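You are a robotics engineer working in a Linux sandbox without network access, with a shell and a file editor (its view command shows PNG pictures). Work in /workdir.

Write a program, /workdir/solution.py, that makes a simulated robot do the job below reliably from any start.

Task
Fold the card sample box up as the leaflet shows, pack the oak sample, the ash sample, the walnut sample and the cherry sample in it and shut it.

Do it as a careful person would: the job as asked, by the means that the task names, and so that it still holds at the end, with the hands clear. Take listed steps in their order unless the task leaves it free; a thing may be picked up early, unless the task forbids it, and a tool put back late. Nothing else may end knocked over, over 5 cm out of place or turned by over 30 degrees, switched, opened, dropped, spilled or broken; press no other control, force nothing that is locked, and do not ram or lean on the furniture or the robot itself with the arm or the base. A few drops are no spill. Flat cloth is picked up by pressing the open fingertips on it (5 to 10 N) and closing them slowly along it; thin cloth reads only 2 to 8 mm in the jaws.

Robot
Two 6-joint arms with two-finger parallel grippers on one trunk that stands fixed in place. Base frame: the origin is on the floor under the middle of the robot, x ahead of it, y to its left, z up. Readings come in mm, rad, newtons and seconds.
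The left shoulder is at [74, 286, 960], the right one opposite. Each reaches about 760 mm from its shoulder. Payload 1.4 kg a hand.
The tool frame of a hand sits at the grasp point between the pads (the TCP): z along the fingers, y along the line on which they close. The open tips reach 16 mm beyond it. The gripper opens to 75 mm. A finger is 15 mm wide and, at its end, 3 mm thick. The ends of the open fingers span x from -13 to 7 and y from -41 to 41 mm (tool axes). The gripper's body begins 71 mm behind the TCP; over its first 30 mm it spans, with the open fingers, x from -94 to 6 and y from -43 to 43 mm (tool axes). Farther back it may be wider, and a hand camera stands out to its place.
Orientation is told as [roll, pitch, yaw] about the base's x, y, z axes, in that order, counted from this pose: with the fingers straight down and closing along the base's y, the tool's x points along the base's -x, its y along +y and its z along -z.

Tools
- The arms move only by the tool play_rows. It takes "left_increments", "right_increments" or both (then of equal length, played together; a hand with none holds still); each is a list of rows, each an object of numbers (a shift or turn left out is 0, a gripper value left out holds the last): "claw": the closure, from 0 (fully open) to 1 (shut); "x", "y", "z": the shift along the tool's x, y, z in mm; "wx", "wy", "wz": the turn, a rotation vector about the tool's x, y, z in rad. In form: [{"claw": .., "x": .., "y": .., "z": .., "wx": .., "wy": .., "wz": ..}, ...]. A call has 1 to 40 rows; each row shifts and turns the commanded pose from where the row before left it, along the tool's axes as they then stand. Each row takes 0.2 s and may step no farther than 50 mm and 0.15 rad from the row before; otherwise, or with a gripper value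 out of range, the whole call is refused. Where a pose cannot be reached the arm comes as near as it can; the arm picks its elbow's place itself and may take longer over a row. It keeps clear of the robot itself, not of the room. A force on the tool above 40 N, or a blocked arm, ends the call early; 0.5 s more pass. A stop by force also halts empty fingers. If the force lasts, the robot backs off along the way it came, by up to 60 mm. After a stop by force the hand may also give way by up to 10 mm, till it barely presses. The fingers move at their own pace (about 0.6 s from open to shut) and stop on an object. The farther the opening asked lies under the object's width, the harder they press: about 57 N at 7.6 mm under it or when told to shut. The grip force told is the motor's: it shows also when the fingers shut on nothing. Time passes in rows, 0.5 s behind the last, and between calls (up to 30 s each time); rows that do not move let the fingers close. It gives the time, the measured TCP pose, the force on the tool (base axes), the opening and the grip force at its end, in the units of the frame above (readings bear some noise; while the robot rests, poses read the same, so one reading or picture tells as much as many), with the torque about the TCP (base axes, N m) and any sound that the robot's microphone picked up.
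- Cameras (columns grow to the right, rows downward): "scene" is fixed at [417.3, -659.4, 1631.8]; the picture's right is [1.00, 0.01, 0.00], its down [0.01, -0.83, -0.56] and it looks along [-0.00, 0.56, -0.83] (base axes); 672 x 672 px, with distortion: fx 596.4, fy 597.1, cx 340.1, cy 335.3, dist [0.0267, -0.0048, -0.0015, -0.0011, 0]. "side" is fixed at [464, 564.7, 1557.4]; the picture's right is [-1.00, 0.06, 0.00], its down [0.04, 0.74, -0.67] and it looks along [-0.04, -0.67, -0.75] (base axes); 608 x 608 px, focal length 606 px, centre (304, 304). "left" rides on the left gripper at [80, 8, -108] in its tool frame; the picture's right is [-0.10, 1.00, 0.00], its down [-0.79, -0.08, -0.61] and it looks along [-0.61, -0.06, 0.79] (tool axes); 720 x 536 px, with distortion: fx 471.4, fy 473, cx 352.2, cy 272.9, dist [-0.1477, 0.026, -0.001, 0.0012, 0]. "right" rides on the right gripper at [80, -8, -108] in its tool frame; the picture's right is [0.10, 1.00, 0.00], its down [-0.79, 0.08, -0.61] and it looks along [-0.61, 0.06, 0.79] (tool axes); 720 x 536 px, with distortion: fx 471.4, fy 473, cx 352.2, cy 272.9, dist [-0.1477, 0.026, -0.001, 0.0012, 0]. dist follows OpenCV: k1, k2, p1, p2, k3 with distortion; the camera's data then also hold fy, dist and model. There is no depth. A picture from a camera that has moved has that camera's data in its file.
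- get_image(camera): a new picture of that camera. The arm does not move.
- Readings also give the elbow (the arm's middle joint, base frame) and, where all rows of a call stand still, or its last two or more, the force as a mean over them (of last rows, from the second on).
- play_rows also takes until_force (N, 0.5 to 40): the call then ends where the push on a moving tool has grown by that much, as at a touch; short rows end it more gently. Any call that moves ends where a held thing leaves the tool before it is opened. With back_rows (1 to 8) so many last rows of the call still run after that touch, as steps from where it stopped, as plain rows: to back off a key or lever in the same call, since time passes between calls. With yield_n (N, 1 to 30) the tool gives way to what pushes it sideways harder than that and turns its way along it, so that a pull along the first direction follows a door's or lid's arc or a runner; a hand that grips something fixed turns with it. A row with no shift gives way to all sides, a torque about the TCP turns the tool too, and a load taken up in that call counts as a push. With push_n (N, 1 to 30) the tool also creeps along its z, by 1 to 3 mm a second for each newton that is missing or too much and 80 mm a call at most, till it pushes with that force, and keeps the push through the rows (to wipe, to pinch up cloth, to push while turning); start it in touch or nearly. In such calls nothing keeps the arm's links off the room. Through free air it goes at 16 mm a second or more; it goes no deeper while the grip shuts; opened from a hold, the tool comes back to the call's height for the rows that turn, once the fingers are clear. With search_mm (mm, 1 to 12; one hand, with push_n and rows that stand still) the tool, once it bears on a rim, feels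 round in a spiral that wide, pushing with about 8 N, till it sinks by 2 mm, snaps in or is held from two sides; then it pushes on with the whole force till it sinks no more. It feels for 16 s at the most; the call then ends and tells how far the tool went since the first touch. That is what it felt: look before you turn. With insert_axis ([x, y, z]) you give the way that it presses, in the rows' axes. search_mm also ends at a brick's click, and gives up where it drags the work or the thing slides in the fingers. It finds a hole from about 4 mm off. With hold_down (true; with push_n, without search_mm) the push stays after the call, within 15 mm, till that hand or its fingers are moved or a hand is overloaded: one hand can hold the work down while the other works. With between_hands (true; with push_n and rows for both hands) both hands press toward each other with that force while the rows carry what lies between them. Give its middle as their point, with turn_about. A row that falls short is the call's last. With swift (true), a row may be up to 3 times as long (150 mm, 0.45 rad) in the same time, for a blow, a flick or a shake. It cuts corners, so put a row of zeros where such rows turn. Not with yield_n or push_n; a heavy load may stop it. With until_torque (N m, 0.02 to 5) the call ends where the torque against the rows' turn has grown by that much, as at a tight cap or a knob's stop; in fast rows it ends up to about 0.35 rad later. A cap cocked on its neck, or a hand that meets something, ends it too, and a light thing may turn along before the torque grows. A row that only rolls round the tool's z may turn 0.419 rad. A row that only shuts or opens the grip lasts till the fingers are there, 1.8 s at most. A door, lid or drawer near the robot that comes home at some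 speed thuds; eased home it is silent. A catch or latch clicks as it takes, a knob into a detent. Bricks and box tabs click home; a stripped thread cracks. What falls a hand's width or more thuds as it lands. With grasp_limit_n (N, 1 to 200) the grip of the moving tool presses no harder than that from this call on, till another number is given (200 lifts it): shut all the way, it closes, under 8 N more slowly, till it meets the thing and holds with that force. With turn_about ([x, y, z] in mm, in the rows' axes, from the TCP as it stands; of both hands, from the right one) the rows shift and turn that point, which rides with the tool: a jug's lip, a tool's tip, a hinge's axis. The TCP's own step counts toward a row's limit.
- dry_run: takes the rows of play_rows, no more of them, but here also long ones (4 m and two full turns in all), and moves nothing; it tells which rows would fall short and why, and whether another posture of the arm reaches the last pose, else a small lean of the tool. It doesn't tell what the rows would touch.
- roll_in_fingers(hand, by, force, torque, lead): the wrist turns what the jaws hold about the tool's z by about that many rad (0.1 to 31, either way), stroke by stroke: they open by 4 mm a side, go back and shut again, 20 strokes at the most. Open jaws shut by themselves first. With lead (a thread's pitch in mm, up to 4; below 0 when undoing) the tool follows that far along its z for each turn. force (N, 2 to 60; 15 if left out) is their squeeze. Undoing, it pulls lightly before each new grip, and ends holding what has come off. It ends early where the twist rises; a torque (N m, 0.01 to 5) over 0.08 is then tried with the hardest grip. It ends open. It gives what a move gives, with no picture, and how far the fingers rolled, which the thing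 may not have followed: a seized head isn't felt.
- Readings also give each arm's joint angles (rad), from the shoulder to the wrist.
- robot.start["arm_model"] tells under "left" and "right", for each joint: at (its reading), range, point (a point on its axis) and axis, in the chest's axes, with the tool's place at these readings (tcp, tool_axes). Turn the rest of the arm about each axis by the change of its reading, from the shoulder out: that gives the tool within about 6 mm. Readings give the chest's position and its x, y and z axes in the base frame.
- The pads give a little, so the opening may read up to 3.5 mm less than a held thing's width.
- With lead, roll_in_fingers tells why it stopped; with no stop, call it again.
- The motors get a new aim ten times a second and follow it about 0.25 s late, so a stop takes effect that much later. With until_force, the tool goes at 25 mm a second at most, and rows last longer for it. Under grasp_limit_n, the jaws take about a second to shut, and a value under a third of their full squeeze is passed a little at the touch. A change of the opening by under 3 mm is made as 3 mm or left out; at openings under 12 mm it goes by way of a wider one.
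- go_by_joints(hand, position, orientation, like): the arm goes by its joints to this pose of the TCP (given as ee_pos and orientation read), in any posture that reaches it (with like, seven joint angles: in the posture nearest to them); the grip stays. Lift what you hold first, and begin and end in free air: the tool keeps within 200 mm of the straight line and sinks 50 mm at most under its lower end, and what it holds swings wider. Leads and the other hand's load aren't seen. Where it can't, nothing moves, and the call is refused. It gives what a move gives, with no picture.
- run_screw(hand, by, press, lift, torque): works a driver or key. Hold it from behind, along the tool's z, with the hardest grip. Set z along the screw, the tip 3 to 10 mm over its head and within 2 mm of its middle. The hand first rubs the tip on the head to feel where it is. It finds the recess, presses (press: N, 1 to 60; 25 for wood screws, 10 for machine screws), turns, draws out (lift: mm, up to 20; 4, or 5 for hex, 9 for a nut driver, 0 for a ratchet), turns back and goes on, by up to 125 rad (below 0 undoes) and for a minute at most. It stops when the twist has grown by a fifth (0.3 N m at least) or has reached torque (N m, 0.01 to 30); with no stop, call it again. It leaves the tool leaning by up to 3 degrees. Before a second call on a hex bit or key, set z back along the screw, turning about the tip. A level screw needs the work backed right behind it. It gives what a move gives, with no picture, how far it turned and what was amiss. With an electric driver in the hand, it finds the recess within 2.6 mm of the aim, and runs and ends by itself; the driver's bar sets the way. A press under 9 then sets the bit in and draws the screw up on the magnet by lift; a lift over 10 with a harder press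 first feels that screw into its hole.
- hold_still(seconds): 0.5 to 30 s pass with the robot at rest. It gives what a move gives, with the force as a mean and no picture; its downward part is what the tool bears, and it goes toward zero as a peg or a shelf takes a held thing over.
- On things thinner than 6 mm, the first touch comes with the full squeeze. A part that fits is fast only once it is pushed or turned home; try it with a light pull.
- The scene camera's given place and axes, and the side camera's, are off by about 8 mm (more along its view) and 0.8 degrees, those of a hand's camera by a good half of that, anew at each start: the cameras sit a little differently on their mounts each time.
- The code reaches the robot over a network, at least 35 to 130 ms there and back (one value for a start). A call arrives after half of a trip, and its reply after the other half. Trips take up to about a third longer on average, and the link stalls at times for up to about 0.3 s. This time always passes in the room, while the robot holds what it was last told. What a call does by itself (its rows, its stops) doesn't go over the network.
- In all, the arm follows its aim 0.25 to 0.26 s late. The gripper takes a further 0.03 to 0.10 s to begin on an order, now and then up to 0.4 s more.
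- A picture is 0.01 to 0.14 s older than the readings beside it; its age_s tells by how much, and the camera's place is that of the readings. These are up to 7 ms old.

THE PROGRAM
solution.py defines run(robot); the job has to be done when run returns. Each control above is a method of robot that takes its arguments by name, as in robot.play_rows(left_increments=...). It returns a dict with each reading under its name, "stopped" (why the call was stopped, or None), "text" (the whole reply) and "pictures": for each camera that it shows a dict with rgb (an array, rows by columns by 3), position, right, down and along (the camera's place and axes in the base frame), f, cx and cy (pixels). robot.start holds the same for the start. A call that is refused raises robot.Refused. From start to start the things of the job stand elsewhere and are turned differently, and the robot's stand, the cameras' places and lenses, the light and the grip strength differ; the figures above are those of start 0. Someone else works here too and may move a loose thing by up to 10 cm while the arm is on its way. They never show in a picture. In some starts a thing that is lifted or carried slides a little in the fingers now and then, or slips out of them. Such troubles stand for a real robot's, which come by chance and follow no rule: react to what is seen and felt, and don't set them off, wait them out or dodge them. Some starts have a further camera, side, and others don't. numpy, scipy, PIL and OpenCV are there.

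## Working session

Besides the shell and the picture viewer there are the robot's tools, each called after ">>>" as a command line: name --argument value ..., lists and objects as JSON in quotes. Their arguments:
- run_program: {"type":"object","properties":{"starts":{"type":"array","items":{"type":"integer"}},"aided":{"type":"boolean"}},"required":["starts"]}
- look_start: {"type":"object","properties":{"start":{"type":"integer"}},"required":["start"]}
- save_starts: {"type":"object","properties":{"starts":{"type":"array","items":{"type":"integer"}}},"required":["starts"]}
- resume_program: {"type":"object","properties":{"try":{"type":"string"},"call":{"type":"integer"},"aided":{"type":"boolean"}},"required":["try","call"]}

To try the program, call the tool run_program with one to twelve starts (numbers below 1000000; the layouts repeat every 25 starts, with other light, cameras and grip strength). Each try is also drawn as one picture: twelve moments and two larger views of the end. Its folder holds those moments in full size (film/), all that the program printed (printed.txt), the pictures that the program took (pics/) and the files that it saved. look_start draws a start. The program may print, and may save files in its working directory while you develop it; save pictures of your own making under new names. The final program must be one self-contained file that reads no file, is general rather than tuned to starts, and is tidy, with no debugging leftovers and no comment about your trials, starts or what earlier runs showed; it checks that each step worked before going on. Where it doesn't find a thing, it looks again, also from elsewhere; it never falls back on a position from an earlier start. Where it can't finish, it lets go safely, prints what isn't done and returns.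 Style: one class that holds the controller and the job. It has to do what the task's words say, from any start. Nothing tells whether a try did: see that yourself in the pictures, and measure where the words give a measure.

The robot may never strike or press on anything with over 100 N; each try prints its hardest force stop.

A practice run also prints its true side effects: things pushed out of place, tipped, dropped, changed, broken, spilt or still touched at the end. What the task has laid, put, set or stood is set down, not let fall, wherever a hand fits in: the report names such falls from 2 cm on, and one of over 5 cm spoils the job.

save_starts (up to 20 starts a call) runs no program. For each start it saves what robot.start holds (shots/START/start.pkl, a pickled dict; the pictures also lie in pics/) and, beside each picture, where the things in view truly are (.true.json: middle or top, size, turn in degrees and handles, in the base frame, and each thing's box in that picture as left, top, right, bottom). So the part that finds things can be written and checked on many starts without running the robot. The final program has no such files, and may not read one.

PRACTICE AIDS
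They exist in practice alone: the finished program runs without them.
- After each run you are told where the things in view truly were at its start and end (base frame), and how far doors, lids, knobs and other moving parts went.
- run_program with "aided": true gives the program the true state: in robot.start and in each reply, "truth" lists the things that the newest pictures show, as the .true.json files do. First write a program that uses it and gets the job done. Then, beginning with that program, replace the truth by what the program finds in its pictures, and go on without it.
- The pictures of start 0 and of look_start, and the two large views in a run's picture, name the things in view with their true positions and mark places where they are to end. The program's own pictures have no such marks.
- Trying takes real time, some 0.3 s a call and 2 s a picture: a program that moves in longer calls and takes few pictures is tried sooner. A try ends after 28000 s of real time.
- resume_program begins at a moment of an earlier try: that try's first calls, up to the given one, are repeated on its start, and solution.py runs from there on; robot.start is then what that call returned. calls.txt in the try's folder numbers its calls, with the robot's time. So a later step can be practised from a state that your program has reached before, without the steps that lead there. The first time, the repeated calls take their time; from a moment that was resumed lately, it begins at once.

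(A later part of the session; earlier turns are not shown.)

```bash
cd /workdir; cat src/8_fold.py src/9_job.py
```

```text
    # ------------------------------------------------------------------ sliding the box

    def toward_home(self, part):
        change = self.home - self.place
        return self.place + part * np.r_[change[:2], wrap(change[2])]

    def fingertip(self, hand, point, force=ZERO, free=()):
        """The shut fingers on a point of the base frame, leaning outward as far as the reach demands."""
        outward = (point - self.arms[hand].points[0]) * (1, 1, 0)
        lean = np.clip((size(outward) - 370) / 4.5, 0, 40)
        return Way(tool_pose(point, unit(outward) * sin(lean) - UP * cos(lean), -outward), 0, force, TIP, free)

    def pin_point(self, hand, panel_points):
        """The first of these points that lies flat on the table and within reach, here and at the working place."""
        frames = panel_frames(self.angles)
        for name, u, v in panel_points:
            ends = [carry(self.box_frame(place), (u, v, CARD)) for place in (self.place, self.home)]
            if frames[name][2, 2] > cos(5) and all(
                    end[0] > self.table_edge + 25 and self.reaches(hand, self.fingertip(hand, end)) for end in ends):
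                return np.array([u, v, CARD])
        raise RuntimeError(f'the {hand} hand cannot pin the box')

    def slide(self, _):
        """Pin the box near both ends with the fingertips and draw it toward its working place."""
        points = {self.front: self.pin_point(self.front, PINS[0]), self.rear: self.pin_point(self.rear, PINS[1])}

        def pin(hand, part, height=0, push=0, pull=0):
            start, point, end = (carry(self.box_frame(self.toward_home(share)), points[hand]) for share in (0, part, 1))
            return self.fingertip(hand, point + height * UP, pull * unit(end - start) - push * UP, [UP] if push else [])

        for hand in points:
            self.travel(hand, pin(hand, 0, 70))
        self.move({hand: pin(hand, 0, 8) for hand in points})
        self.move({hand: pin(hand, 0, 0, 4) for hand in points}, pace=GENTLY)
        self.servo({hand: pin(hand, 0, 0, 10) for hand in points}, settle=0)
        self.servo({hand: [pin(hand, part, 0, 10, 4) for part in np.linspace(0, 1, 4)] for hand in points}, step=10)
        self.move({hand: [pin(hand, 1, 0, 10), pin(hand, 1), pin(hand, 1, 70)] for hand in points}, step=15)
        self.place = self.toward_home(1)

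    def bring_home(self, tolerance):
        """Slide the box to its working place if it is off by more than this (x, y, heading)."""
        def there():
            return (abs(self.toward_home(1) - self.place) < tolerance).all()

        doing = self.doing
        self.step('sliding the box to its working place', there, self.slide, self.look, tries=7)
        self.doing = doing

    # ------------------------------------------------------------------ folding

    def hold(self, hand, stance, force):
        """Pin the box to the table with the shut fingers at (u, v, lean along u, lean along v, camera side)."""
        def pin(height, push=0):
            return self.stance(*stance[:2], CARD + height, *stance[2:], gap=0, force=-push * UP, free=[UP] if push else [])

        self.travel(hand, pin(80))
        self.move({hand: pin(8)})
        self.move({hand: [pin(0, 3), pin(0, force)]}, pace=GENTLY)
        way = pin(0, force)
        way.pose[:3, 3] += carry(self.true_pose(hand), TIP) - tip_of(way)
        self.holder, self.held = hand, way
        self.arms[hand].way = way

    def let_go(self, hand):
        """Take the working hand away, and then the one that holds the box."""
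        self.retire(hand)
        self.move({self.holder: [raised(self.held), raised(self.held, 80)]})
        self.holder = None

    def push(self, hand, ways, **options):
        """Work along the way points while the holding hand leans against the push."""
        counter = [self.held._replace(force=self.held.force - 0.8 * way.force * (1, 1, 0)) for way in ways]
        self.servo({hand: ways, self.holder: counter}, blind=self.holder, **options)

    def pinch(self, hand, name, top=44):
        """Break a crease with one hand: one tip bears on the crease, the other pad lifts the edge."""
        hinge, outward, length, side = FLAPS[name]
        behind, squeeze = self.variant()
        wide = length + behind + 10

        def jaws(angle, gap=None, push=0, order=None, height=0, share=1):
            span = np.array([behind + length * cos(angle), length * sin(angle) - CARD])
            way = self.way(np.r_[hinge, CARD + height] - behind * outward, outward * span[1] - UP * span[0], side,
                           gap or size(span), -push * UP, -outward)
            return way._replace(gap=order, at=way.at * (1, share, 1))

        self.travel(hand, jaws(0, wide, 0, wide, 60))
        self.move({hand: jaws(0, wide, 0, wide, 14)}, grasp_limit_n=200)
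        self.servo({hand: jaws(0, wide, 0, wide, 8)}, settle=2)
        self.move({hand: [jaws(0, wide, 1, height=-2, share=0), jaws(0, wide, 8, share=0)]}, pace=GENTLY)
        self.move({hand: jaws(0, wide, 25, share=0.65)}, pace=8)
        self.move({hand: [jaws(0, None, 25, 0, share=0.65)] * 6}, grasp_limit_n=squeeze)
        for angle in np.linspace(0, top, top // 6 + 1)[1:]:
            self.move({hand: jaws(angle, None, 25)}, turn=0.03)
            if self.read_gap(hand) < length - 9:
                break
        self.move({hand: [jaws(angle, None, 25, wide)] + [jaws(angle, wide, 25, wide)] * 2
                   + [jaws(angle, wide, 0, wide), jaws(angle, wide, 0, wide, 30), jaws(0, wide, 0, wide, 90)]})

    def variant(self):
        return 1, 14

    def fold(self, hand, name, along, top, tilt=0, last_force=8):
        """Take a raised edge on the outer pad of the open jaws and push it over to the angle `top`."""
        hinge, outward, length, side = FLAPS[name]
        hinge, rest = np.r_[hinge, CARD / 2] + along * V, self.angles[name]

        def radial(angle):
            return outward * cos(angle) + UP * sin(angle)

        def overlap(angle):
            return length * np.interp(angle, [40, 75, 130, 165], [0.24, 0.36, 0.34, 0.24])

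        def pad(point, angle, force=ZERO, free=()):
            lean, down = np.interp(angle, [20, 90], [tilt / 3, tilt]), radial(-95.5)
            return self.way(np.r_[point[:2], max(point[2], 3)], down * cos(lean) - side * sin(lean),
                            side * cos(lean) + down * sin(lean), 75, force, outward, free)

        def on_edge(angle, clearance=0):
            return hinge + length * radial(angle) - 1.5 * radial(angle + 90) - overlap(angle) * UP + clearance * outward

        def on_face(angle, clearance):
            return hinge + (length - overlap(angle)) * radial(angle) - clearance * radial(angle + 90)

        def pushing(angle):
            strain = np.clip((angle - rest) / rest, 0, 1) if rest > 30 else 1
            if angle < 83:
                lift, inward = np.interp(angle, [20, 45], [1.5, 0]), np.interp(angle, [45, 70], [6, 3.5])
                return pad(on_edge(angle), angle, strain * (lift * UP - inward * outward), [outward] if angle < 55 else [])
            force = np.interp(angle, [135, 150], [4, last_force]) * radial(angle + 90)
            return pad(on_face(angle, np.interp(angle, [100, 170], [1.5, 2])), angle, strain * force)

        start = np.clip(rest - 4, 16, 80)
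        self.travel(hand, raised(pad(on_edge(start, 9), start), 40))
        self.move({hand: raised(pad(on_edge(start, 9), start), 8)})
        self.servo({hand: pad(on_edge(start, 8), start)})
        self.push(hand, [pushing(angle) for angle in np.linspace(start, top, int((top - start) / 8) + 1)], step=9)
        back = [pad(on_face(angle, 4), 90) for angle in np.linspace(top - 20, min(105, 0.57 * top + 12), 3)]
        clear = pad(hinge + outward * (22 + max(0, length * cos(top / 2) - 10)) + UP * (length - 6), 90)
        self.move({hand: back + [clear, raised(clear, 25)]})
        self.let_go(hand)

    def touch(self, name, angles, point, lean, force=0, clearance=0):
        """The shut fingers against the outer face of a panel, their tip at this point of it."""
        panel = panel_frames(angles)[name]
        way = self.stance(*carry(panel, (*point, 0)), *lean, gap=0, force=force * panel[:3, 2])
        panel = self.box_frame() @ panel
        edges = carry(invert(panel) @ way.pose, FINGER_EDGES)
        outline = np.float32(PANELS[name].outline)
        facing = [cv2.pointPolygonTest(outline, (float(u), float(v)), True) > -1 for u, v, _ in edges]
        way.pose[:3, 3] -= (edges[facing, 2].max() + clearance) * panel[:3, 2]
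        return way

    def fold_side(self, sign, top):
        self.hold(self.rear, (-42, 20, 0.12, -0.92, 135) if sign > 0 else (20, 55, 0.29, -0.7, 198), 19)
        self.fold(self.front, SIDES[sign] + ' side', 0 if sign > 0 else -6, top, -29 * sign)

    def hold_for_ears(self, end):
        """Hold the base from the other end; give the hand that works at this one."""
        if end == 'back':
            self.hold(self.front, (-10, -46, 0.16, 0.43, 226), 12)
            return self.rear
        self.hold(self.rear, (4, 42, 0.11, -0.45, 172), 12)
        return self.front

    def fold_ear(self, sign, end, top):
        side, ear = f'{SIDES[sign]} side', f'{SIDES[sign]} {end} ear'
        point, start = (119 * sign, 113 if end == 'back' else -113), min(self.angles[ear], 75)

        def finger(angle, force=0, clearance=0):
            angles = {side: np.interp(angle, [110, 150], [self.angles[side], min(self.angles[side], 79)]), ear: angle}
            return self.touch(ear, angles, point, EAR_LEANS[ear], force, clearance)

        hand, first = self.hold_for_ears(end), finger(start - 8, 0, 4)
        self.travel(hand, raised(first, 60))
        self.move({hand: raised(first, 25)})
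        self.servo({hand: first}, step=13)
        angles = np.linspace(start + 5, top, int((top - start) / 14) + 1)
        self.push(hand, [finger(angle, min(1, (angle - start) / 30)) for angle in angles], step=12)
        last = finger(65, 0, 4)
        self.move({hand: [finger(angle, 0, 2) for angle in np.linspace(top - 20, 70, 4)] + [last, raised(last, 55)]})
        self.let_go(hand)

    def right_side(self, sign, top):
        """Push a side that the ears have tilted outward upright again."""
        side, start = SIDES[sign] + ' side', self.angles[SIDES[sign] + ' side']

        def finger(angle, force=0):
            return self.touch(side, {side: angle}, (124 * sign, -45), EAR_LEANS[SIDES[sign] + ' front ear'], force)

        hand = self.hold_for_ears('front')
        self.travel(hand, raised(finger(start - 14), 55))
        self.move({hand: finger(start - 14)})
        self.push(hand, [finger(start), finger(top, 2)])
        self.move({hand: [finger(75), raised(finger(75), 55)]})
        self.let_go(hand)

    def rolled(self):
        return sum(self.angles[name] for name in ROLL)

    def roll_angles(self, total, totals, walls):
        """How a total bend is shared by the front wall, its top and the inner wall."""
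        wall = np.interp(total, totals, walls)
        top = max(self.angles['wall top'], np.interp(total, [22, 56, 160, 210, 240], [0, 7, 9, 16, 22]))
        return dict(zip(ROLL, (wall, top, total - wall - top)))

    def hook(self, u, angles, lean, gap, force):
        """The open jaws astride the front wall, the inner tip on the inner wall."""
        panel = panel_frames(angles)['inner wall']
        return self.way(carry(panel, (u, -162, 0)), V * sin(lean) - UP * cos(lean), -U, gap, force * panel[:3, 2], V)

    def raise_front(self, _):
        """Get under the inner wall's edge and carry it up and over; the front wall rises behind it."""
        def angles(total):
            return self.roll_angles(total, [22, 65, 108, 155, 180], [0, 22, 58, 87, 91])

        hand, lean = self.front, V * sin(40) - UP * cos(40)
        _, v, z = carry(panel_frames(self.angles)['inner wall'], (0, -177.4, 0))
        outside, under = (self.way((0, v + shift, max(4, z - 14)), lean, gap=0) for shift in (-10, 3))
        lifting = [self.touch('inner wall', angles(total), (0, -167), (0, np.interp(total, [60, 110], [0.84, 0.58]), 180), 1.5)
                   for total in (45, 60, 75, 90, 100) if total > self.rolled()]
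        rolling = [self.hook(0, angles(total), np.interp(total, [110, 180, 210, 240], [30, 27, 15, 0]),
                             np.interp(total, [100, 120, 180, 210, 240], [20, 46, 44, 39, 28]), 2)
                   for total in range(110, 221, 10)]
        self.hold(self.rear, (-10, 50, 0.11, -0.6, 172), 14)
        self.travel(hand, raised(outside, 70))
        self.move({hand: raised(outside, 12)}, grasp_limit_n=200)
        self.servo({hand: outside})
        self.push(hand, [under] + [at_least(way, TABLE + 4)._replace(force=way.force) for way in lifting] + rolling,
                  step=12, settle=0, limit=6)
        self.move({hand: [raised(way) for way in rolling[:-8:-2]] + [raised(rolling[-7], 50)]})
        self.let_go(hand)

    def lock_front(self, _):
        """Roll the inner wall in, lay the palm on the fold, and work the jaws until the tabs drop into their slots."""
        hand, u, start, wall = self.front, -68, min(self.rolled(), 160), min(self.angles['front wall'], 80)

        def hooking(total, force=0):
            angles = self.roll_angles(total, [start - 14, start, 180, 210], [wall - 13, wall, 86, 89])
            lean, panels = np.interp(total, [180, 210, 240], [30, 17, 3]), panel_frames(angles)
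            span = carry(panels['inner wall'], (u, -163, 0)) - carry(panels['front wall'], (u, -100, -1))
            normal = panels['front wall'][:3, 2]
            gap = np.clip(span @ normal / ((V * cos(lean) + UP * sin(lean)) @ normal), 12, 69)
            return self.hook(u, angles, lean, gap + np.interp(total, [150, 180], [6, 0]), force)

        def palm(tilt, v, z, gap, push=0):
            way = self.way((u, v, z), -UP * cos(tilt) - U * sin(tilt), gap=gap)
            return Way(way.pose, gap, -push * UP, PALM, [UP]) if push else way

        def work(gap, push):
            nonlocal clicks
            self.move({hand: [palm(29, -73.2 + (gap - 9) / 3.5, 24 if push else 30, gap, push)] * 4})
            clicks += str(self.reading.get('heard')).count('click')

        clicks = 0
        self.hold(self.rear, (-10, 50, 0.11, -0.6, 172), 14)
        self.travel(hand, raised(hooking(start - 14), 40))
        self.move({hand: hooking(start - 14)}, grasp_limit_n=200)
        self.push(hand, [hooking(total, np.interp(total, [130, 180], [1, 4])) for total in np.linspace(start - 4, 230, 11)],
                  step=12, settle=0, limit=6)
        self.push(hand, [palm(12, -67, 30, 26), palm(22, -67, 28, 26), palm(29, -67, 26, 26)], limit=6)
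        work(16, 0)
        for cycle in range(10):
            work(5, 24 if self.read_gap(hand) < 15.5 and cycle % 4 else 0)
            if clicks > 1:
                break
            work(13 + 2 * (cycle % 2), 24)
        work(3, 24)
        self.move({hand: [palm(29, -73, 24, 40, 24)] * 3 + [palm(29, -73, 26, 40), palm(20, -73, 80, 40)]})
        self.let_go(hand)

    def fold_wing(self, sign, top):
        self.hold(self.front, (-33, 147, 0.17, 0.4, 137) if sign > 0 else (45, 172, 0.35, 0.71, 189), 21)
        self.fold(self.rear, SIDES[sign] + ' wing', 24, top, 29, 4.5)

    def fold_flap(self, top):
        self.hold(self.front, (0, 20, 0.1, 0.3, 180), 17)
        self.fold(self.rear, 'flap', 0, top)

    def break_back(self, attempt):
        """Take the flap in the jaws and swing the lid up, pulling it straight, so that only the back wall's crease gives."""
        hand, top = self.rear, 60 + 4 * attempt

        def jaws(angle, gap=None, force=0, out=13):
            flap = np.interp(angle, [0, 60], [self.angles['flap'] + 3, 35])
            panel, radial = panel_frames({'back wall': angle, 'flap': flap})['flap'], V * cos(angle) + UP * sin(angle)
            return self.way(carry(panel, (0, 267.6 + out, CARD / 2)), -panel[:3, 1], gap=gap,
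                            force=force * (1.5 * radial + np.cross(U, radial)), free=[radial] if force else [])

        self.hold(self.front, (0, 14, 0.1, 0.53, 180), 14)
        self.travel(hand, jaws(0, 26, 0, 85))
        self.move({hand: jaws(0, 26, 0, 50)})
        self.servo({hand: jaws(0, 26)}, step=13)
        self.move({hand: [jaws(0, 0)] * 4}, grasp_limit_n=12)
        self.push(hand, [jaws(angle, None, 1) for angle in np.linspace(6, top, 8)], step=16, settle=0, limit=4)
        self.move({hand: [jaws(angle) for angle in (50, 40, 30, 20)] + [jaws(20, 30)] * 3 + [jaws(20, 30, 0, 70)]})
        self.let_go(hand)

    def raise_back(self, attempt):
        """Push the lid up from under the flap's fold until the back wall stands, and ease it back."""
        hand, start, top = self.rear, max(6, self.angles['back wall'] - 4), 94 + 3 * attempt

        def finger(angle, force=0):
            lean = np.interp(angle, [20, 60], [45, 35])
            fold = carry(panel_frames({'back wall': angle, 'lid': self.angles['lid']})['lid'], (0, 268.5, 0))
            return self.finger_back(fold, -lean, 15, force * (UP * sin(lean) - V * cos(lean)), -1)

        self.hold(self.front, (0, 14, 0.1, 0.53, 180), 14)
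        self.travel(hand, self.shifted(finger(start), 35, 110))
        self.move({hand: self.shifted(finger(start), 25, 12)}, grasp_limit_n=200)
        self.servo({hand: self.shifted(finger(start), 8, 0)}, step=13)
        self.push(hand, [finger(angle, 0.8) for angle in np.linspace(start, top, 11)], step=18, settle=0, limit=4)
        last = finger(30)
        self.move({hand: [finger(angle) for angle in range(80, 29, -10)] + [self.shifted(last, 25, 0), self.shifted(last, 35, 90)]})
        self.let_go(hand)

    # ------------------------------------------------------------------ shutting

    def finger_back(self, point, lean, depth, force=ZERO, facing=1):
        """The shut fingers leaning along v, their back (toward the lid or away) on this point, `depth` from the tip."""
        way = self.way(point, V * sin(lean) - UP * cos(lean), gap=0, force=force)
        at = TIP + (0, facing * np.sign(way.pose[:3, 1] @ heading(self.place[2])) * thickness(depth), -depth)
        return way._replace(pose=way.pose @ frame(origin=TIP - at), at=at)

    def on_lid(self, total, force=0, forward=0):
        """The open jaws behind the lid: one finger's back pushes it, the other keeps the back wall from leaning out."""
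        wall = min(90, total - self.angles['lid'])
        lean = np.interp(total - wall, [0, 68, 90], [35, 32, 26])
        reach = np.interp(total, [30, 60, 90, 120, 135, 158, 180], [128, 118, 105, 86, 70, 58, 60])
        lid = self.posed(self.place, {'back wall': wall, 'lid': total - wall})['lid']
        pose, toward_lid = self.way(ZERO, -V * sin(lean) - UP * cos(lean)).pose, heading(self.place[2])
        depths, gap = np.arange(64.0), np.interp(total, [154, 158, 170, 180], [75, 69, 69, 75])
        back = TIP - np.outer(depths, UP) - np.outer(gap / 2 + thickness(depths), V) * np.sign(pose[:3, 1] @ toward_lid)
        pose[:3, 3] += carry(lid, (0, 124.5 + reach, 0)) - carry(pose, back[0])
        local = carry(invert(lid) @ pose, back)
        contact = np.argmax(np.where(local[:, 1] < 268.5, local[:, 2], -99))
        pose[:3, 3] -= local[contact, 2] * lid[:3, 2]
        return Way(pose, gap, force * lid[:3, 2] - forward * toward_lid, back[contact])

    def shut(self, _):
        """Lower the lid against a stop, bend the flap in by its edge, guide it past the front wall and press."""
        front, rear, start = self.front, self.rear, self.angles['back wall'] + self.angles['lid'] - 5

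        def stop(v, z):
            return self.way((0, v, z), (0, 1, -1), gap=0)

        def on_flap(angle, force=0, clearance=0):
            edge = carry(panel_frames({'back wall': 90, 'lid': 68, 'flap': angle})['flap'], (0, 308.3, 0))
            return self.finger_back(edge - clearance * V, np.interp(angle, [70, 110], [6, 24]), 11,
                                    force * (V - UP * np.interp(angle, [50, 90], [0.35, 0])))

        self.travel(front, stop(-101, 90))
        self.move({front: stop(-86, 30)}, grasp_limit_n=200)
        self.servo({front: stop(-80, 30)})
        self.travel(rear, self.shifted(self.on_lid(start), 90, 80))
        self.move({rear: [self.shifted(self.on_lid(start), distance, 0) for distance in (70, 15)]}, grasp_limit_n=200)
        self.servo({rear: [self.on_lid(total, 1) for total in (*np.linspace(start, 154, 10), 158)]},
                   step=16, settle=1, limit=4)
        self.move({front: [stop(-125, 35), on_flap(50, 0, 30), on_flap(50, 0, 12)]})
        self.servo({front: on_flap(50, 0, 7)})
        bends = [(50, 1), (60, 2), (72, 2.5), (85, 3), (100, 3), (112, 3)]
        self.servo({front: [on_flap(*bend) for bend in bends], rear: [self.on_lid(158, 1.5, force) for _, force in bends]},
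                   step=5, settle=0, limit=4)
        self.servo({front: self.finger_back((0, -57, 51), 28, 0, 3 * V),
                    rear: [self.on_lid(total, force, 3) for total, force in ((162, 5), (166, 7), (170, 8))]},
                   step=3, settle=0, limit=4)
        self.move({front: [self.finger_back((0, v, z), 30, 0) for v, z in ((-70, 60), (-100, 75), (-160, 120))],
                   rear: self.on_lid(170, 5)})
        self.servo({rear: [self.on_lid(175, 7), self.on_lid(180, 10)]}, settle=0, limit=4)
        self.move({rear: [self.on_lid(180, 18)] * 2})
        self.move({rear: [self.shifted(self.on_lid(180), *shift) for shift in ((0, 0), (8, 10), (30, 90))]})

    # ------------------------------------------------------------------ the job

    def step(self, doing, done, act, check, tries=4):
        """Act and check, until the pictures show that it is done."""
        self.doing = doing
        for attempt in range(tries):
            if done():
                return
            try:
                act(attempt)
            except self.troubles as trouble:
                print(f'Stopped while {doing}: {trouble}')
                self.back_off()
            check()
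        if not done():
            raise RuntimeError(f'{tries} tries did not do it')

    def bend(self, doing, hinges, goal, act, tolerance=(14, 30, 6), tries=4):
        """A step of folding, with the box at its working place: these hinges must stay bent this far in all."""
        def fold(attempt):
            if self.angles['back wall'] < 5:
                self.bring_home(tolerance)
            act(attempt)

        self.step(doing, lambda: sum(self.angles[name] for name in hinges) >= goal, fold, lambda: self.look(hinges), tries)

    def crease(self, name, goal=8):
        hand = self.front if FLAPS[name].hinge[1] < 0 else self.rear
        self.bend(f'creasing the {name}', [name], goal, lambda _: self.pinch(hand, name),
                  (7, 20, 2.5) if 'near' in name else (14, 30, 6), 6)

    def fold_tray(self):
        for side in SIDES.values():
            self.crease(side + ' side')
        for sign, side in SIDES.items():
            self.bend(f'folding the {side} side up', [side + ' side'], 80,
                      lambda attempt: self.fold_side(sign, 155 + 4 * attempt))
        for end, goal in (('back', 78), ('front', 80)):
            for sign, side in SIDES.items():
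                self.bend(f'folding the {side} {end} ear in', [f'{side} {end} ear'], goal,
                          lambda attempt: self.fold_ear(sign, end, 158 + 4 * attempt))
        self.crease('inner wall', 13)
        self.right_sides()
        self.bend('raising the front wall', ROLL, 105, self.raise_front)
        self.right_sides()
        self.bend('rolling the inner wall in', ROLL, 262, self.lock_front)

    def right_sides(self):
        for sign, side in SIDES.items():
            self.bend(f'setting the {side} side upright', [side + ' side'], 79,
                      lambda attempt: self.right_side(sign, 96 + 3 * attempt))

    def fold_lid(self):
        for sign, side in SIDES.items():
            self.crease(side + ' wing', 9)
            self.bend(f'folding the {side} wing', [side + ' wing'], 90,
                      lambda attempt: self.fold_wing(sign, 166 + 2 * attempt))
        self.crease('flap', 9)
        self.bend('folding the flap', ['flap'], 48, lambda attempt: self.fold_flap(110 + 8 * attempt))
        self.bend('creasing the back wall', ['back wall'], 5, self.break_back)
        self.bend('raising the back wall', ['back wall'], 25, self.raise_back)

    def work(self):
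        self.survey()
        for wood in WOODS:
            self.make_room(wood)
        self.bring_home((10, 15, 4))
        self.sight_blank(9, 0)
        self.fold_tray()
        self.fold_lid()
        hands = {wood: self.hand_for(wood) for wood in WOODS}
        for hand in (self.front, self.rear):
            for wood, u in zip((wood for wood in WOODS if hands[wood] == hand), (38, -38)):
                self.pack(hand, wood, u)
        self.bend('shutting the box', ['back wall', 'lid'], 174, self.shut)

    def finish(self):
        """Do the job; where it cannot be done, let go and say so."""
        try:
            self.work()
        except self.troubles as trouble:
            print(f'Not finished: gave up while {self.doing} ({trouble}); this and the later steps are not done.')
            try:
                self.back_off()
            except self.troubles as further:
                print(f'The hands could not be lifted clear: {further}')
        else:
            print('The box is folded, packed and shut.')


def run(robot):
    BoxPacker(robot).finish()
```

```bash
cd /workdir; cat src/3_sight.py src/4_calib.py src/5_spot.py src/6_survey.py
```

```text
    # ------------------------------------------------------------------ pictures

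    def photo(self, camera):
        """A new picture with the best known pose of its camera, and maps of what its pixels show."""
        lens = self.robot.get_image(camera=camera)['pictures'][camera]
        view = SimpleNamespace(camera=camera, lens=lens)
        view.told = frame_of([lens['right'], lens['down'], lens['along']], lens['position'])
        if camera in HANDS:
            view.joints = self.read_joints(camera)
            view.torque = self.gravity(camera, view.joints)
            view.mount = invert(self.chain(camera, view.joints)[0]) @ view.told
        view.pose = self.camera_pose(view)
        self.read_colours(view)
        return view

    def camera_pose(self, view, error=None):
        if view.camera not in HANDS:
            return view.told @ self.fixed_cameras[view.camera]
        error = self.arms[view.camera].error if error is None else error
        return self.corrected(view.camera, view.joints, view.torque, error) @ view.mount @ nudge(error[12:18])

    def read_colours(self, view):
        """Card and table are both brown, but card is yellower, in light and in shade alike."""
        red, green, blue = np.log(cv2.GaussianBlur(view.lens['rgb'].astype(np.float32), (0, 0), 0.9) + 3).transpose(2, 0, 1)
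        colour = np.dstack([2 * green - red - blue, red - blue, green])
        if view.camera not in self.table_colour:
            pixels = self.top_down(view, colour, self.grid((450, 0), (130, 520), 6)).reshape(-1, 3)
            brown = pixels[(pixels[:, 1] > 0.3) & (pixels[:, 2] > 3.6)]
            self.table_colour[view.camera] = np.median(brown[brown[:, 0] < np.percentile(brown[:, 0], 15) + 0.11], 0)
        view.colour = colour - self.table_colour[view.camera]
        yellow, warmth, light = view.colour.transpose(2, 0, 1)
        view.brown = np.clip((warmth + 0.3) / 0.15, 0, 1) * np.clip((light + 1.7) / 0.4, 0, 1)
        view.card = view.brown * np.clip((yellow - 0.095) / 0.08, -1, 1)

    @staticmethod
    def project(view, points, pose=None):
        lens = view.lens
        x, y, z = np.moveaxis(carry(invert(view.pose if pose is None else pose), points), -1, 0)
        x, y = x / np.maximum(z, 1), y / np.maximum(z, 1)
        k1, k2, p1, p2, k3 = lens.get('dist', np.zeros(5))
        r2 = np.minimum(x * x + y * y, 2)
        scale = 1 + r2 * (k1 + r2 * (k2 + r2 * k3))
        column = x * scale + 2 * p1 * x * y + p2 * (r2 + 2 * x * x)
        row = y * scale + 2 * p2 * x * y + p1 * (r2 + 2 * y * y)
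        return np.stack([lens['f'] * column + lens['cx'], lens.get('fy', lens['f']) * row + lens['cy']], -1)

    @staticmethod
    def grid(centre, reach, step, height=0):
        """Points of a level plane over the table, x along the rows and y along the columns."""
        x, y = (middle + step * np.arange(-(half // step), half // step + 1) for middle, half in zip(centre, reach))
        return np.stack(np.meshgrid(x, y, [TABLE + height], indexing='ij'), -1)[:, :, 0]

    def top_down(self, view, image, grid):
        pixels = self.project(view, grid).astype(np.float32)
        return cv2.remap(image.astype(np.float32), pixels[..., 0], pixels[..., 1], cv2.INTER_LINEAR)

    # ------------------------------------------------------------------ seeing the box

    def box_frame(self, place=None):
        """The box frame for a place (x, y, heading of the lid); it is left-handed with the lid on the right."""
        x, y, lid = self.place if place is None else place
        return frame(np.c_[self.mirror * heading(lid - 90), heading(lid), UP], (x, y, TABLE))

    def posed(self, place, angles):
        box = self.box_frame(place)
        return {name: box @ panel for name, panel in panel_frames(angles).items()}

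    def locate(self, views, centre, reach, headings):
        """Search the table for the box's silhouette; give the best place and how much of it is borne out."""
        step, half = 4, 360
        grid = self.grid(centre, np.add(reach, half), step)
        maps = [self.top_down(view, view.card, grid) for view in views]
        best = (-np.inf, None)
        for lid in headings:
            panels, score, area = self.posed((*centre, lid), self.angles), 0, 0
            for view, card in zip(views, maps):
                eye, shape = view.pose[:3, 3], np.zeros((2 * half // step + 1,) * 2, np.uint8)
                for name, pose in panels.items():
                    rays = carry(pose, SLABS[name].corners) - eye
                    shadow = eye + rays * (TABLE - eye[2]) / np.minimum(rays[:, 2:], -20)
                    cells = ((shadow[:, :2] - centre + half) / step)[:, ::-1]
                    cv2.fillConvexPoly(shape, cv2.convexHull(np.int32(cells * 16)), 1, shift=4)
                border = cv2.dilate(shape, np.ones((7, 7))) - shape
                score = score + cv2.matchTemplate(card, np.float32(shape) - border, cv2.TM_CCORR)
                area += shape.sum() + border.sum()
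            row, column = np.unravel_index(score.argmax(), score.shape)
            if score.max() / area > best[0]:
                best = score.max() / area, np.r_[grid[row + half // step, column + half // step, :2], lid]
        return best[1], best[0]

    @staticmethod
    def first_hits(panels, eye, rays, owners):
        """How far each ray goes till it meets a panel other than its own."""
        nearest = np.full(len(rays), np.inf)
        for index, (name, pose) in enumerate(panels.items()):
            planes = SLABS[name].planes
            slope = rays @ (pose[:3, :3] @ planes[:, :3].T) + 1e-9
            reach = -(planes[:, :3] @ carry(invert(pose), eye) + planes[:, 3]) / slope
            enter, leave = np.where(slope < 0, reach, 0).max(1), np.where(slope > 0, reach, np.inf).min(1)
            nearest = np.where((enter < leave) & (owners != index), np.minimum(nearest, enter), nearest)
        return nearest

    def contours(self, view, panels, names):
        """Points on the rims of these panels that the view shows, against other card or against the room.

        A cut face that is turned from the light looks dark, so there the rim ends with the broad face.
        """
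        eye, parts = view.pose[:3, 3], []
        for index, (name, pose) in enumerate(panels.items()):
            if name in names:
                local, normals = SLABS[name].points.copy(), SLABS[name].normals
                to_eye = unit(carry(invert(pose), eye) - local)
                face, cut = np.sign(to_eye[:, 2]), (to_eye * normals).sum(1)
                lit = (cut > 0) & (normals @ pose[2, :3] > face * pose[2, 2] - 0.3)
                local[:, 2] = CARD * ((face > 0) ^ lit)
                outward = unit(np.cross(np.cross(UP, normals), to_eye))
                outward *= np.sign((outward * (normals - UP * (face * cut)[:, None])).sum(1))[:, None]
                parts.append((np.full(len(local), index), local, carry(pose, local), outward @ pose[:3, :3].T,
                              CARD * np.maximum(cut, 0) * ~lit))
        owners, local, points, outward, dark = map(np.concatenate, zip(*parts))
        rays = unit(np.r_[points + 4.5 * outward, points - outward] - eye)
        outside, inside = self.first_hits(panels, eye, rays, np.tile(owners, 2)).reshape(2, -1) - size(points - eye)
        pixels = self.project(view, points)
        across = self.project(view, points + outward) - pixels
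        seen = (outside > 12) & (inside > -5) & (pixels > 4).all(1) & (pixels < np.subtract(view.card.shape[::-1], 5)).all(1)
        seen &= unit(points - eye) @ view.pose[:3, 2] > 0.7
        return SimpleNamespace(owners=owners[seen], local=local[seen], pixels=pixels[seen], normals=unit(across[seen]),
                               dark=(across * dark[:, None])[seen], outer=np.isinf(outside[seen]))

    @staticmethod
    def find_edges(view, rim, reach):
        """Across each contour point, the offset (px) and the strength (0 to 1) of the best edge within reach."""
        spacing = max(0.5, reach / 30)
        offsets = spacing * np.arange(-int(reach / spacing) - 8, int(reach / spacing) + 9)
        lines = rim.pixels[:, None] + offsets[:, None] * rim.normals[:, None]
        card, beyond, yellow, light = (
            map_coordinates(image, [at[..., 1], at[..., 0]], order=1, mode='nearest') for image, at in (
                (view.card, lines), (view.card, lines + rim.dark[:, None]),
                (view.colour[..., 0], lines), (view.colour[..., 2], lines)))
        inner, outer = np.roll(uniform_filter1d(card, 7), 5, 1), np.roll(uniform_filter1d(beyond, 7), -5, 1)
        glow = np.exp(light)
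        fall = -gaussian_filter1d(yellow * glow, 1.5, order=1) * 36 * (inner > 0.3) * (outer < 0.3)
        shade = abs(gaussian_filter1d(light, 1.5, order=1)) * 9 * (np.minimum(inner, outer) > 0.1)
        glow = np.median(glow[:, :len(offsets) // 2], 1)[:, None]
        strength = np.where(rim.outer[:, None], fall / glow, shade)[:, 7:-7]
        rated = np.tanh(strength) * (1 - 0.4 * abs(offsets[7:-7]) / reach)
        peaks = (strength[:, 1:-1] >= strength[:, :-2]) & (strength[:, 1:-1] >= strength[:, 2:])
        rows, best = np.arange(len(lines)), (rated[:, 1:-1] * peaks).argmax(1)
        before, top, after = (strength[rows, best + shift] for shift in range(3))
        fine = np.clip((before - after) / (2 * (before - 2 * top + after) - 1e-9), -0.5, 0.5)
        return offsets[8:-8][best] + spacing * fine, np.clip(top, 0, 1) * peaks[rows, best]

    def fit(self, views, reaches, place_spread, camera_spread, hinges=(), names=PANELS):
        """Fit the box's place, these hinges and the views' poses to the edges, searching ever nearer.

        Gives the share of the outline that the pictures bear out, and how sure the last view's pose is.
        """
        hinges, poses = list(hinges), [view.pose for view in views]
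        start = np.r_[self.place, [self.angles[name] for name in hinges]]
        spread = np.concatenate([place_spread, [6] * len(hinges)] + [camera_spread(view) for view in views])
        change, count = np.zeros(len(spread)), len(start)

        def model(change):
            values = start + change[:count]
            return self.posed(values[:3], {**self.angles, **dict(zip(hinges, values[3:]))})

        for reach in reaches:
            panels = model(change)
            varied = [np.array(list(model(change + 0.01 * row).values())) for row in np.eye(len(change))[:count]]
            slopes, offsets, weights, outer = [], [], [], []
            for index, view in enumerate(views):
                rim = self.contours(view, panels, names)
                offset, strength = self.find_edges(view, rim, reach)
                points = [np.einsum('nij,nj->ni', frames[rim.owners, :3, :3], rim.local) + frames[rim.owners, :3, 3]
                          for frames in varied + [np.array(list(panels.values()))]]
                moved = [(self.project(view, points[i]) - rim.pixels) / 0.01 for i in range(count)]
                moved += [np.zeros_like(rim.pixels)] * 6 * index
                moved += [(self.project(view, points[-1], view.pose @ nudge(1e-4 * row)) - rim.pixels) / 1e-4
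                          for row in np.eye(6)]
                moved += [np.zeros_like(rim.pixels)] * 6 * (len(views) - 1 - index)
                slopes.append((np.array(moved) * rim.normals).sum(-1).T)
                offsets.append(offset)
                weights.append(strength * (strength > 0.3) * np.where(rim.outer, 1, 0.3))
                outer.append(rim.outer & (abs(view.card[tuple(np.int32(rim.pixels[:, ::-1] - 3 * rim.normals[:, ::-1]).T)]) > 0.4))
            slope, offset, weight, outer = map(np.concatenate, (slopes, offsets, weights, outer))
            prior, step = (max(reach, 2) / 2 / spread) ** 2, np.zeros(len(change))
            for sharpness in np.linspace(1, 4, 8):
                trust = weight / (1 + (sharpness * (offset - slope @ step) / max(reach, 4)) ** 2) ** 2
                information = (slope.T * trust) @ slope + np.diag(prior)
                step = np.linalg.solve(information, (slope.T * trust) @ offset - prior * change)
            change += step
            for index, view in enumerate(views):
                view.pose = poses[index] @ nudge(change[count + 6 * index:][:6])
        self.place = (start + change[:count])[:3]
        self.angles.update(zip(hinges, (start + change[:count])[3:]))
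        agreeing = outer & (weight > 0) & (abs(offset - slope @ step) < 1.5)
        return agreeing.sum() / max(outer.sum(), 60), np.linalg.inv(information)[-6:, -6:]

    # ------------------------------------------------------------------ calibration

    def register(self, view):
        """Correct a view's pose by the flat blank; tell how surely, or None if it shows too little of it."""
        place = self.place
        seems, _ = self.locate([view], place[:2], (72, 72), place[2] + np.arange(-9, 10, 3))
        view.pose = self.box_frame() @ invert(self.box_frame(seems)) @ view.pose
        share, doubt = self.fit([view], (30, 20, 12, 8, 5, 3, 2, 2), [1e-3] * 3, lambda _: [12] * 3 + [0.04] * 3)
        self.place = place
        return doubt if share > 0.65 else None

    def calibrate(self):
        """Find the arms' errors, and the blank's places, that best explain all sightings of the blank."""
        places = {sighting.round: sighting.place for sighting in self.sightings}
        guess = np.concatenate([self.arms[hand].error for hand in HANDS] + list(places.values()))
        floor = np.diag([0.6] * 3 + [0.002] * 3) ** 2
        whiteners = [np.linalg.cholesky(np.linalg.inv(sighting.doubt + floor)).T for sighting in self.sightings]

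        def unpack(values):
            return dict(zip(HANDS, values[:48].reshape(2, 24))), dict(zip(places, values[48:].reshape(-1, 3)))

        def misses(values):
            errors, found = unpack(values)
            parts = [(error - ERROR_MEAN) / ERROR_SPREAD for error in errors.values()]
            parts += [(self.corrected(hand, NEUTRAL, self.gravity(hand, NEUTRAL), errors[hand])
                       - self.chain(hand, NEUTRAL)[0])[:2, 3] / 6 for hand in HANDS]
            parts += [(found[key] - places[key]) / (30, 30, 2) for key in places]
            for sighting, whitener in zip(self.sightings, whiteners):
                expected = self.camera_pose(sighting.view, errors[sighting.view.camera])
                parts.append(whitener @ difference(self.box_frame(found[sighting.round]) @ sighting.seen, expected))
            return np.concatenate(parts)

        scale = np.r_[ERROR_SPREAD, ERROR_SPREAD, np.tile((15, 15, 2), len(places))]
        errors, found = unpack(least_squares(misses, guess, loss='soft_l1', f_scale=2, x_scale=scale, ftol=1e-3).x)
        for hand in HANDS:
            self.arms[hand].error = errors[hand]
            self.arms[hand].way = Way(self.true_pose(hand), self.arms[hand].way.gap)
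        for sighting in self.sightings:
            sighting.place = self.place = found[sighting.round]
            sighting.view.pose = self.box_frame() @ sighting.seen


    # ------------------------------------------------------------------ seeing the samples

    def match_sample(self, view, wood, centre, reach, step, headings, height):
        """Match a drawing of a sample to a view; give the best score and place (x, y, heading of its label)."""
        picture = self.top_down(view, view.colour * COLOUR_WEIGHTS, self.grid(centre, [reach + 42] * 2, step, height))
        cells, places = self.grid((0, 0), (42, 42), step)[..., :2], self.grid(centre, (reach, reach), step)
        slant = (view.pose[:2, 3] - centre) * SAMPLE[2] / (view.pose[2, 3] - TABLE)
        tint = (cv2.medianBlur(picture, 5) / COLOUR_WEIGHTS)[42 // step:-(42 // step), 42 // step:-(42 // step)]
        alike = (abs(tint - WOODS[wood]) < (0.08, 0.16, 0.9)).all(-1)
        for other, place in self.samples.items():
            alike &= (other == wood) | (size(places[..., :2] - place[:2]) > 35)
        best = (-1, None)
        for angle in headings:
            axes = np.array([heading(angle)[:2], heading(angle + 90)[:2]]).T

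            def patch(middle, sides):
                depth = (np.divide(sides, 2) - abs((cells - middle) @ axes)).min(-1, keepdims=True)
                return np.clip(depth / max(step, 2) + 0.5, 0, 1)

            face, label = patch(0, SAMPLE[:2]), patch(LABEL[0] * axes[:, 0], LABEL[1:])
            block = np.max([face, patch(slant / 2, SAMPLE[:2]), patch(slant, SAMPLE[:2])], 0)
            drawing = (block - label) * WOODS[wood] + label * LABEL_COLOUR + (block - face) * (0, 0, -0.5)
            score = cv2.matchTemplate(picture, np.float32(drawing * COLOUR_WEIGHTS), cv2.TM_CCOEFF_NORMED) * alike
            cell = np.unravel_index(score.argmax(), score.shape)
            if score[cell] > best[0]:
                best = score[cell], np.r_[places[cell][:2], angle]
        return best

    def spot(self, view, wood, centre, reach=126, height=SAMPLE[2]):
        """Search a view for a sample around this place, first coarsely and then finely."""
        score, place = self.match_sample(view, wood, centre, reach, 3, range(0, 360, 15), height)
        for step, turns in ((2, range(-12, 13, 4)), (1, range(-3, 4))):
            if score > 0.45:
                score, place = self.match_sample(view, wood, place[:2], 4 * step, step, place[2] + turns, height)
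        return score, place

    # ------------------------------------------------------------------ getting about

    def way(self, point, along=-UP, side=-U, gap=None, force=ZERO, pad=None, free=(), place=None):
        """A way point from box coordinates.  With `pad`, the point is the end of the pad on that side."""
        box, at = self.box_frame(place), TIP
        axes = box[:3, :3]
        pose = tool_pose(carry(box, point), axes @ along, axes @ side, ZERO)
        if pad is not None:
            at = TIP + (np.clip(-100 * pose[2, 0], -5, 6.5), np.sign(pose[:3, 1] @ axes @ pad) * gap / 2, 0)
        return Way(pose @ frame(origin=-at), gap, axes @ force, at, [axes @ direction for direction in free])

    def stance(self, u, v, z, lean_u, lean_v, side, **more):
        return self.way((u, v, z), (lean_u, lean_v, -1), heading(side), **more)

    def shifted(self, way, along_v, height):
        return raised(way._replace(pose=frame(origin=along_v * heading(self.place[2])) @ way.pose), height)

    def corners(self, place=None):
        panels = self.posed(self.place if place is None else place, self.angles)
        return np.concatenate([carry(pose, SLABS[name].corners) for name, pose in panels.items()])

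    def retire(self, hand):
        """Take a hand to its own end of the box, from where its camera sees the whole of it."""
        goal = self.stance(*WATCH[hand == self.rear], gap=0, place=self.home)
        if abs(self.arms[hand].way.pose - goal.pose).max() > 0.01:
            self.travel(hand, goal._replace(gap=None))
            self.move({hand: goal})

    @staticmethod
    def lookout(hand, x, y, side):
        sign = 1 if hand == 'left' else -1
        return Way(tool_pose(np.array([x, sign * y, TABLE + 250]), -UP, heading(sign * side)), 75)

    def look_out(self, lookout):
        """Take both hands to a lookout, and a picture with each of the fixed cameras."""
        for hand in HANDS:
            self.travel(hand, self.lookout(hand, *lookout))
        return [self.photo(camera) for camera in self.fixed_cameras]

    def look(self, hinges=()):
        """Take new pictures of the box from both ends and fit the model to them."""
        for hand in HANDS:
            self.retire(hand)
        self.track([self.photo(camera) for camera in (*HANDS, 'scene')], hinges)

    def track(self, views, hinges):
        pass

    # ------------------------------------------------------------------ the survey

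    def find_blank(self):
        for lookout in LOOKOUTS:
            found = [self.locate([view], np.array([450, 0]), (200, 360), range(0, 360, 6)) + (view,)
                     for view in self.look_out(lookout)]
            self.place, score, view = max(found, key=lambda match: match[1])
            if score > 0.6:
                self.fit([view], (8, 5, 3, 2), (10, 10, 5), lambda _: [1e-3] * 3 + [1e-6] * 3)
                return
        raise RuntimeError('the blank is nowhere to be seen')

    def sight_blank(self, count, lift):
        """Calibrate all cameras and both arms on the flat blank, and start again if it is moved meanwhile."""
        for _ in range(3):
            self.find_blank()
            before, sightings = self.place, []
            for hand, stances in zip((self.front, self.rear), SIGHTS):
                for stance in stances[:count]:
                    self.travel(hand, raised(self.stance(*stance, gap=75, place=self.home), lift))
                    view = self.photo(hand)
                    doubt = self.register(view)
                    if doubt is not None:
                        sightings.append(SimpleNamespace(view=view, doubt=doubt, round=len(self.sightings), place=before,
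                                                         seen=invert(self.box_frame()) @ view.pose))
                self.travel(hand, self.lookout(hand, *LOOKOUTS[0]))
            self.find_blank()
            if size(self.place[:2] - before[:2]) < 8 and abs(wrap(self.place[2] - before[2])) < 2:
                self.sightings += sightings
                if all(sum(seen.view.camera == hand for seen in self.sightings) >= 4 for hand in HANDS):
                    self.calibrate()
                    for view in self.look_out(LOOKOUTS[0]):
                        if self.register(view) is not None:
                            self.fixed_cameras[view.camera] = invert(view.told) @ view.pose
                    return
            count += 3
        raise RuntimeError('the hand cameras do not see the blank well enough')

    def find_table_edge(self):
        """The x of the table's near edge, from the pictures that were taken over the table."""
        grid, votes = self.grid((260, 0), (110, 450), 2), 0
        for view in (sighting.view for sighting in self.sightings if sighting.view.pose[0, 3] > 300):
            table, floor = (self.top_down(view, image, grid) for image in (view.card < -0.3, view.colour[..., 1] < -0.3))
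            votes = votes + (table[3:] * floor[:-3]).sum(1)
        return grid[np.argmax(gaussian_filter1d(votes, 1)), 0, 0] + 3

    def survey(self):
        """Find the blank and choose its working place: its near edges lie well on or well off the table."""
        for hand in HANDS:
            self.anchor(hand)
        self.find_blank()
        self.mirror = 1 if sin(self.place[2]) > 0 else -1
        self.rear, self.front = HANDS[::self.mirror]
        self.home = np.array([390.0, -115 * self.mirror, 93 * self.mirror])
        self.sight_blank(6, 70)
        edge = self.table_edge = self.find_table_edge()
        self.home[0] = max(390, edge + 159) if edge < 257 else np.clip(390, edge + 85, edge + 125)
        self.find_samples(WOODS)

    def find_samples(self, woods):
        """Search the whole table for these samples, from one lookout after the other."""
        tiles = [(x, y) for x in (370, 620) for y in range(-560, 600, 224)]
        for wood in woods:
            self.samples.pop(wood, None)
        for lookout in LOOKOUTS:
            views = self.look_out(lookout) + [self.photo(hand) for hand in HANDS]
            for wood in (wood for wood in woods if wood not in self.samples):
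                score, place = max((self.spot(view, wood, tile) for view in views for tile in tiles),
                                   key=lambda match: match[0])
                if score > 0.77:
                    self.samples[wood] = place
            if all(wood in self.samples for wood in woods):
                return
        raise RuntimeError('a sample is nowhere to be seen')
```

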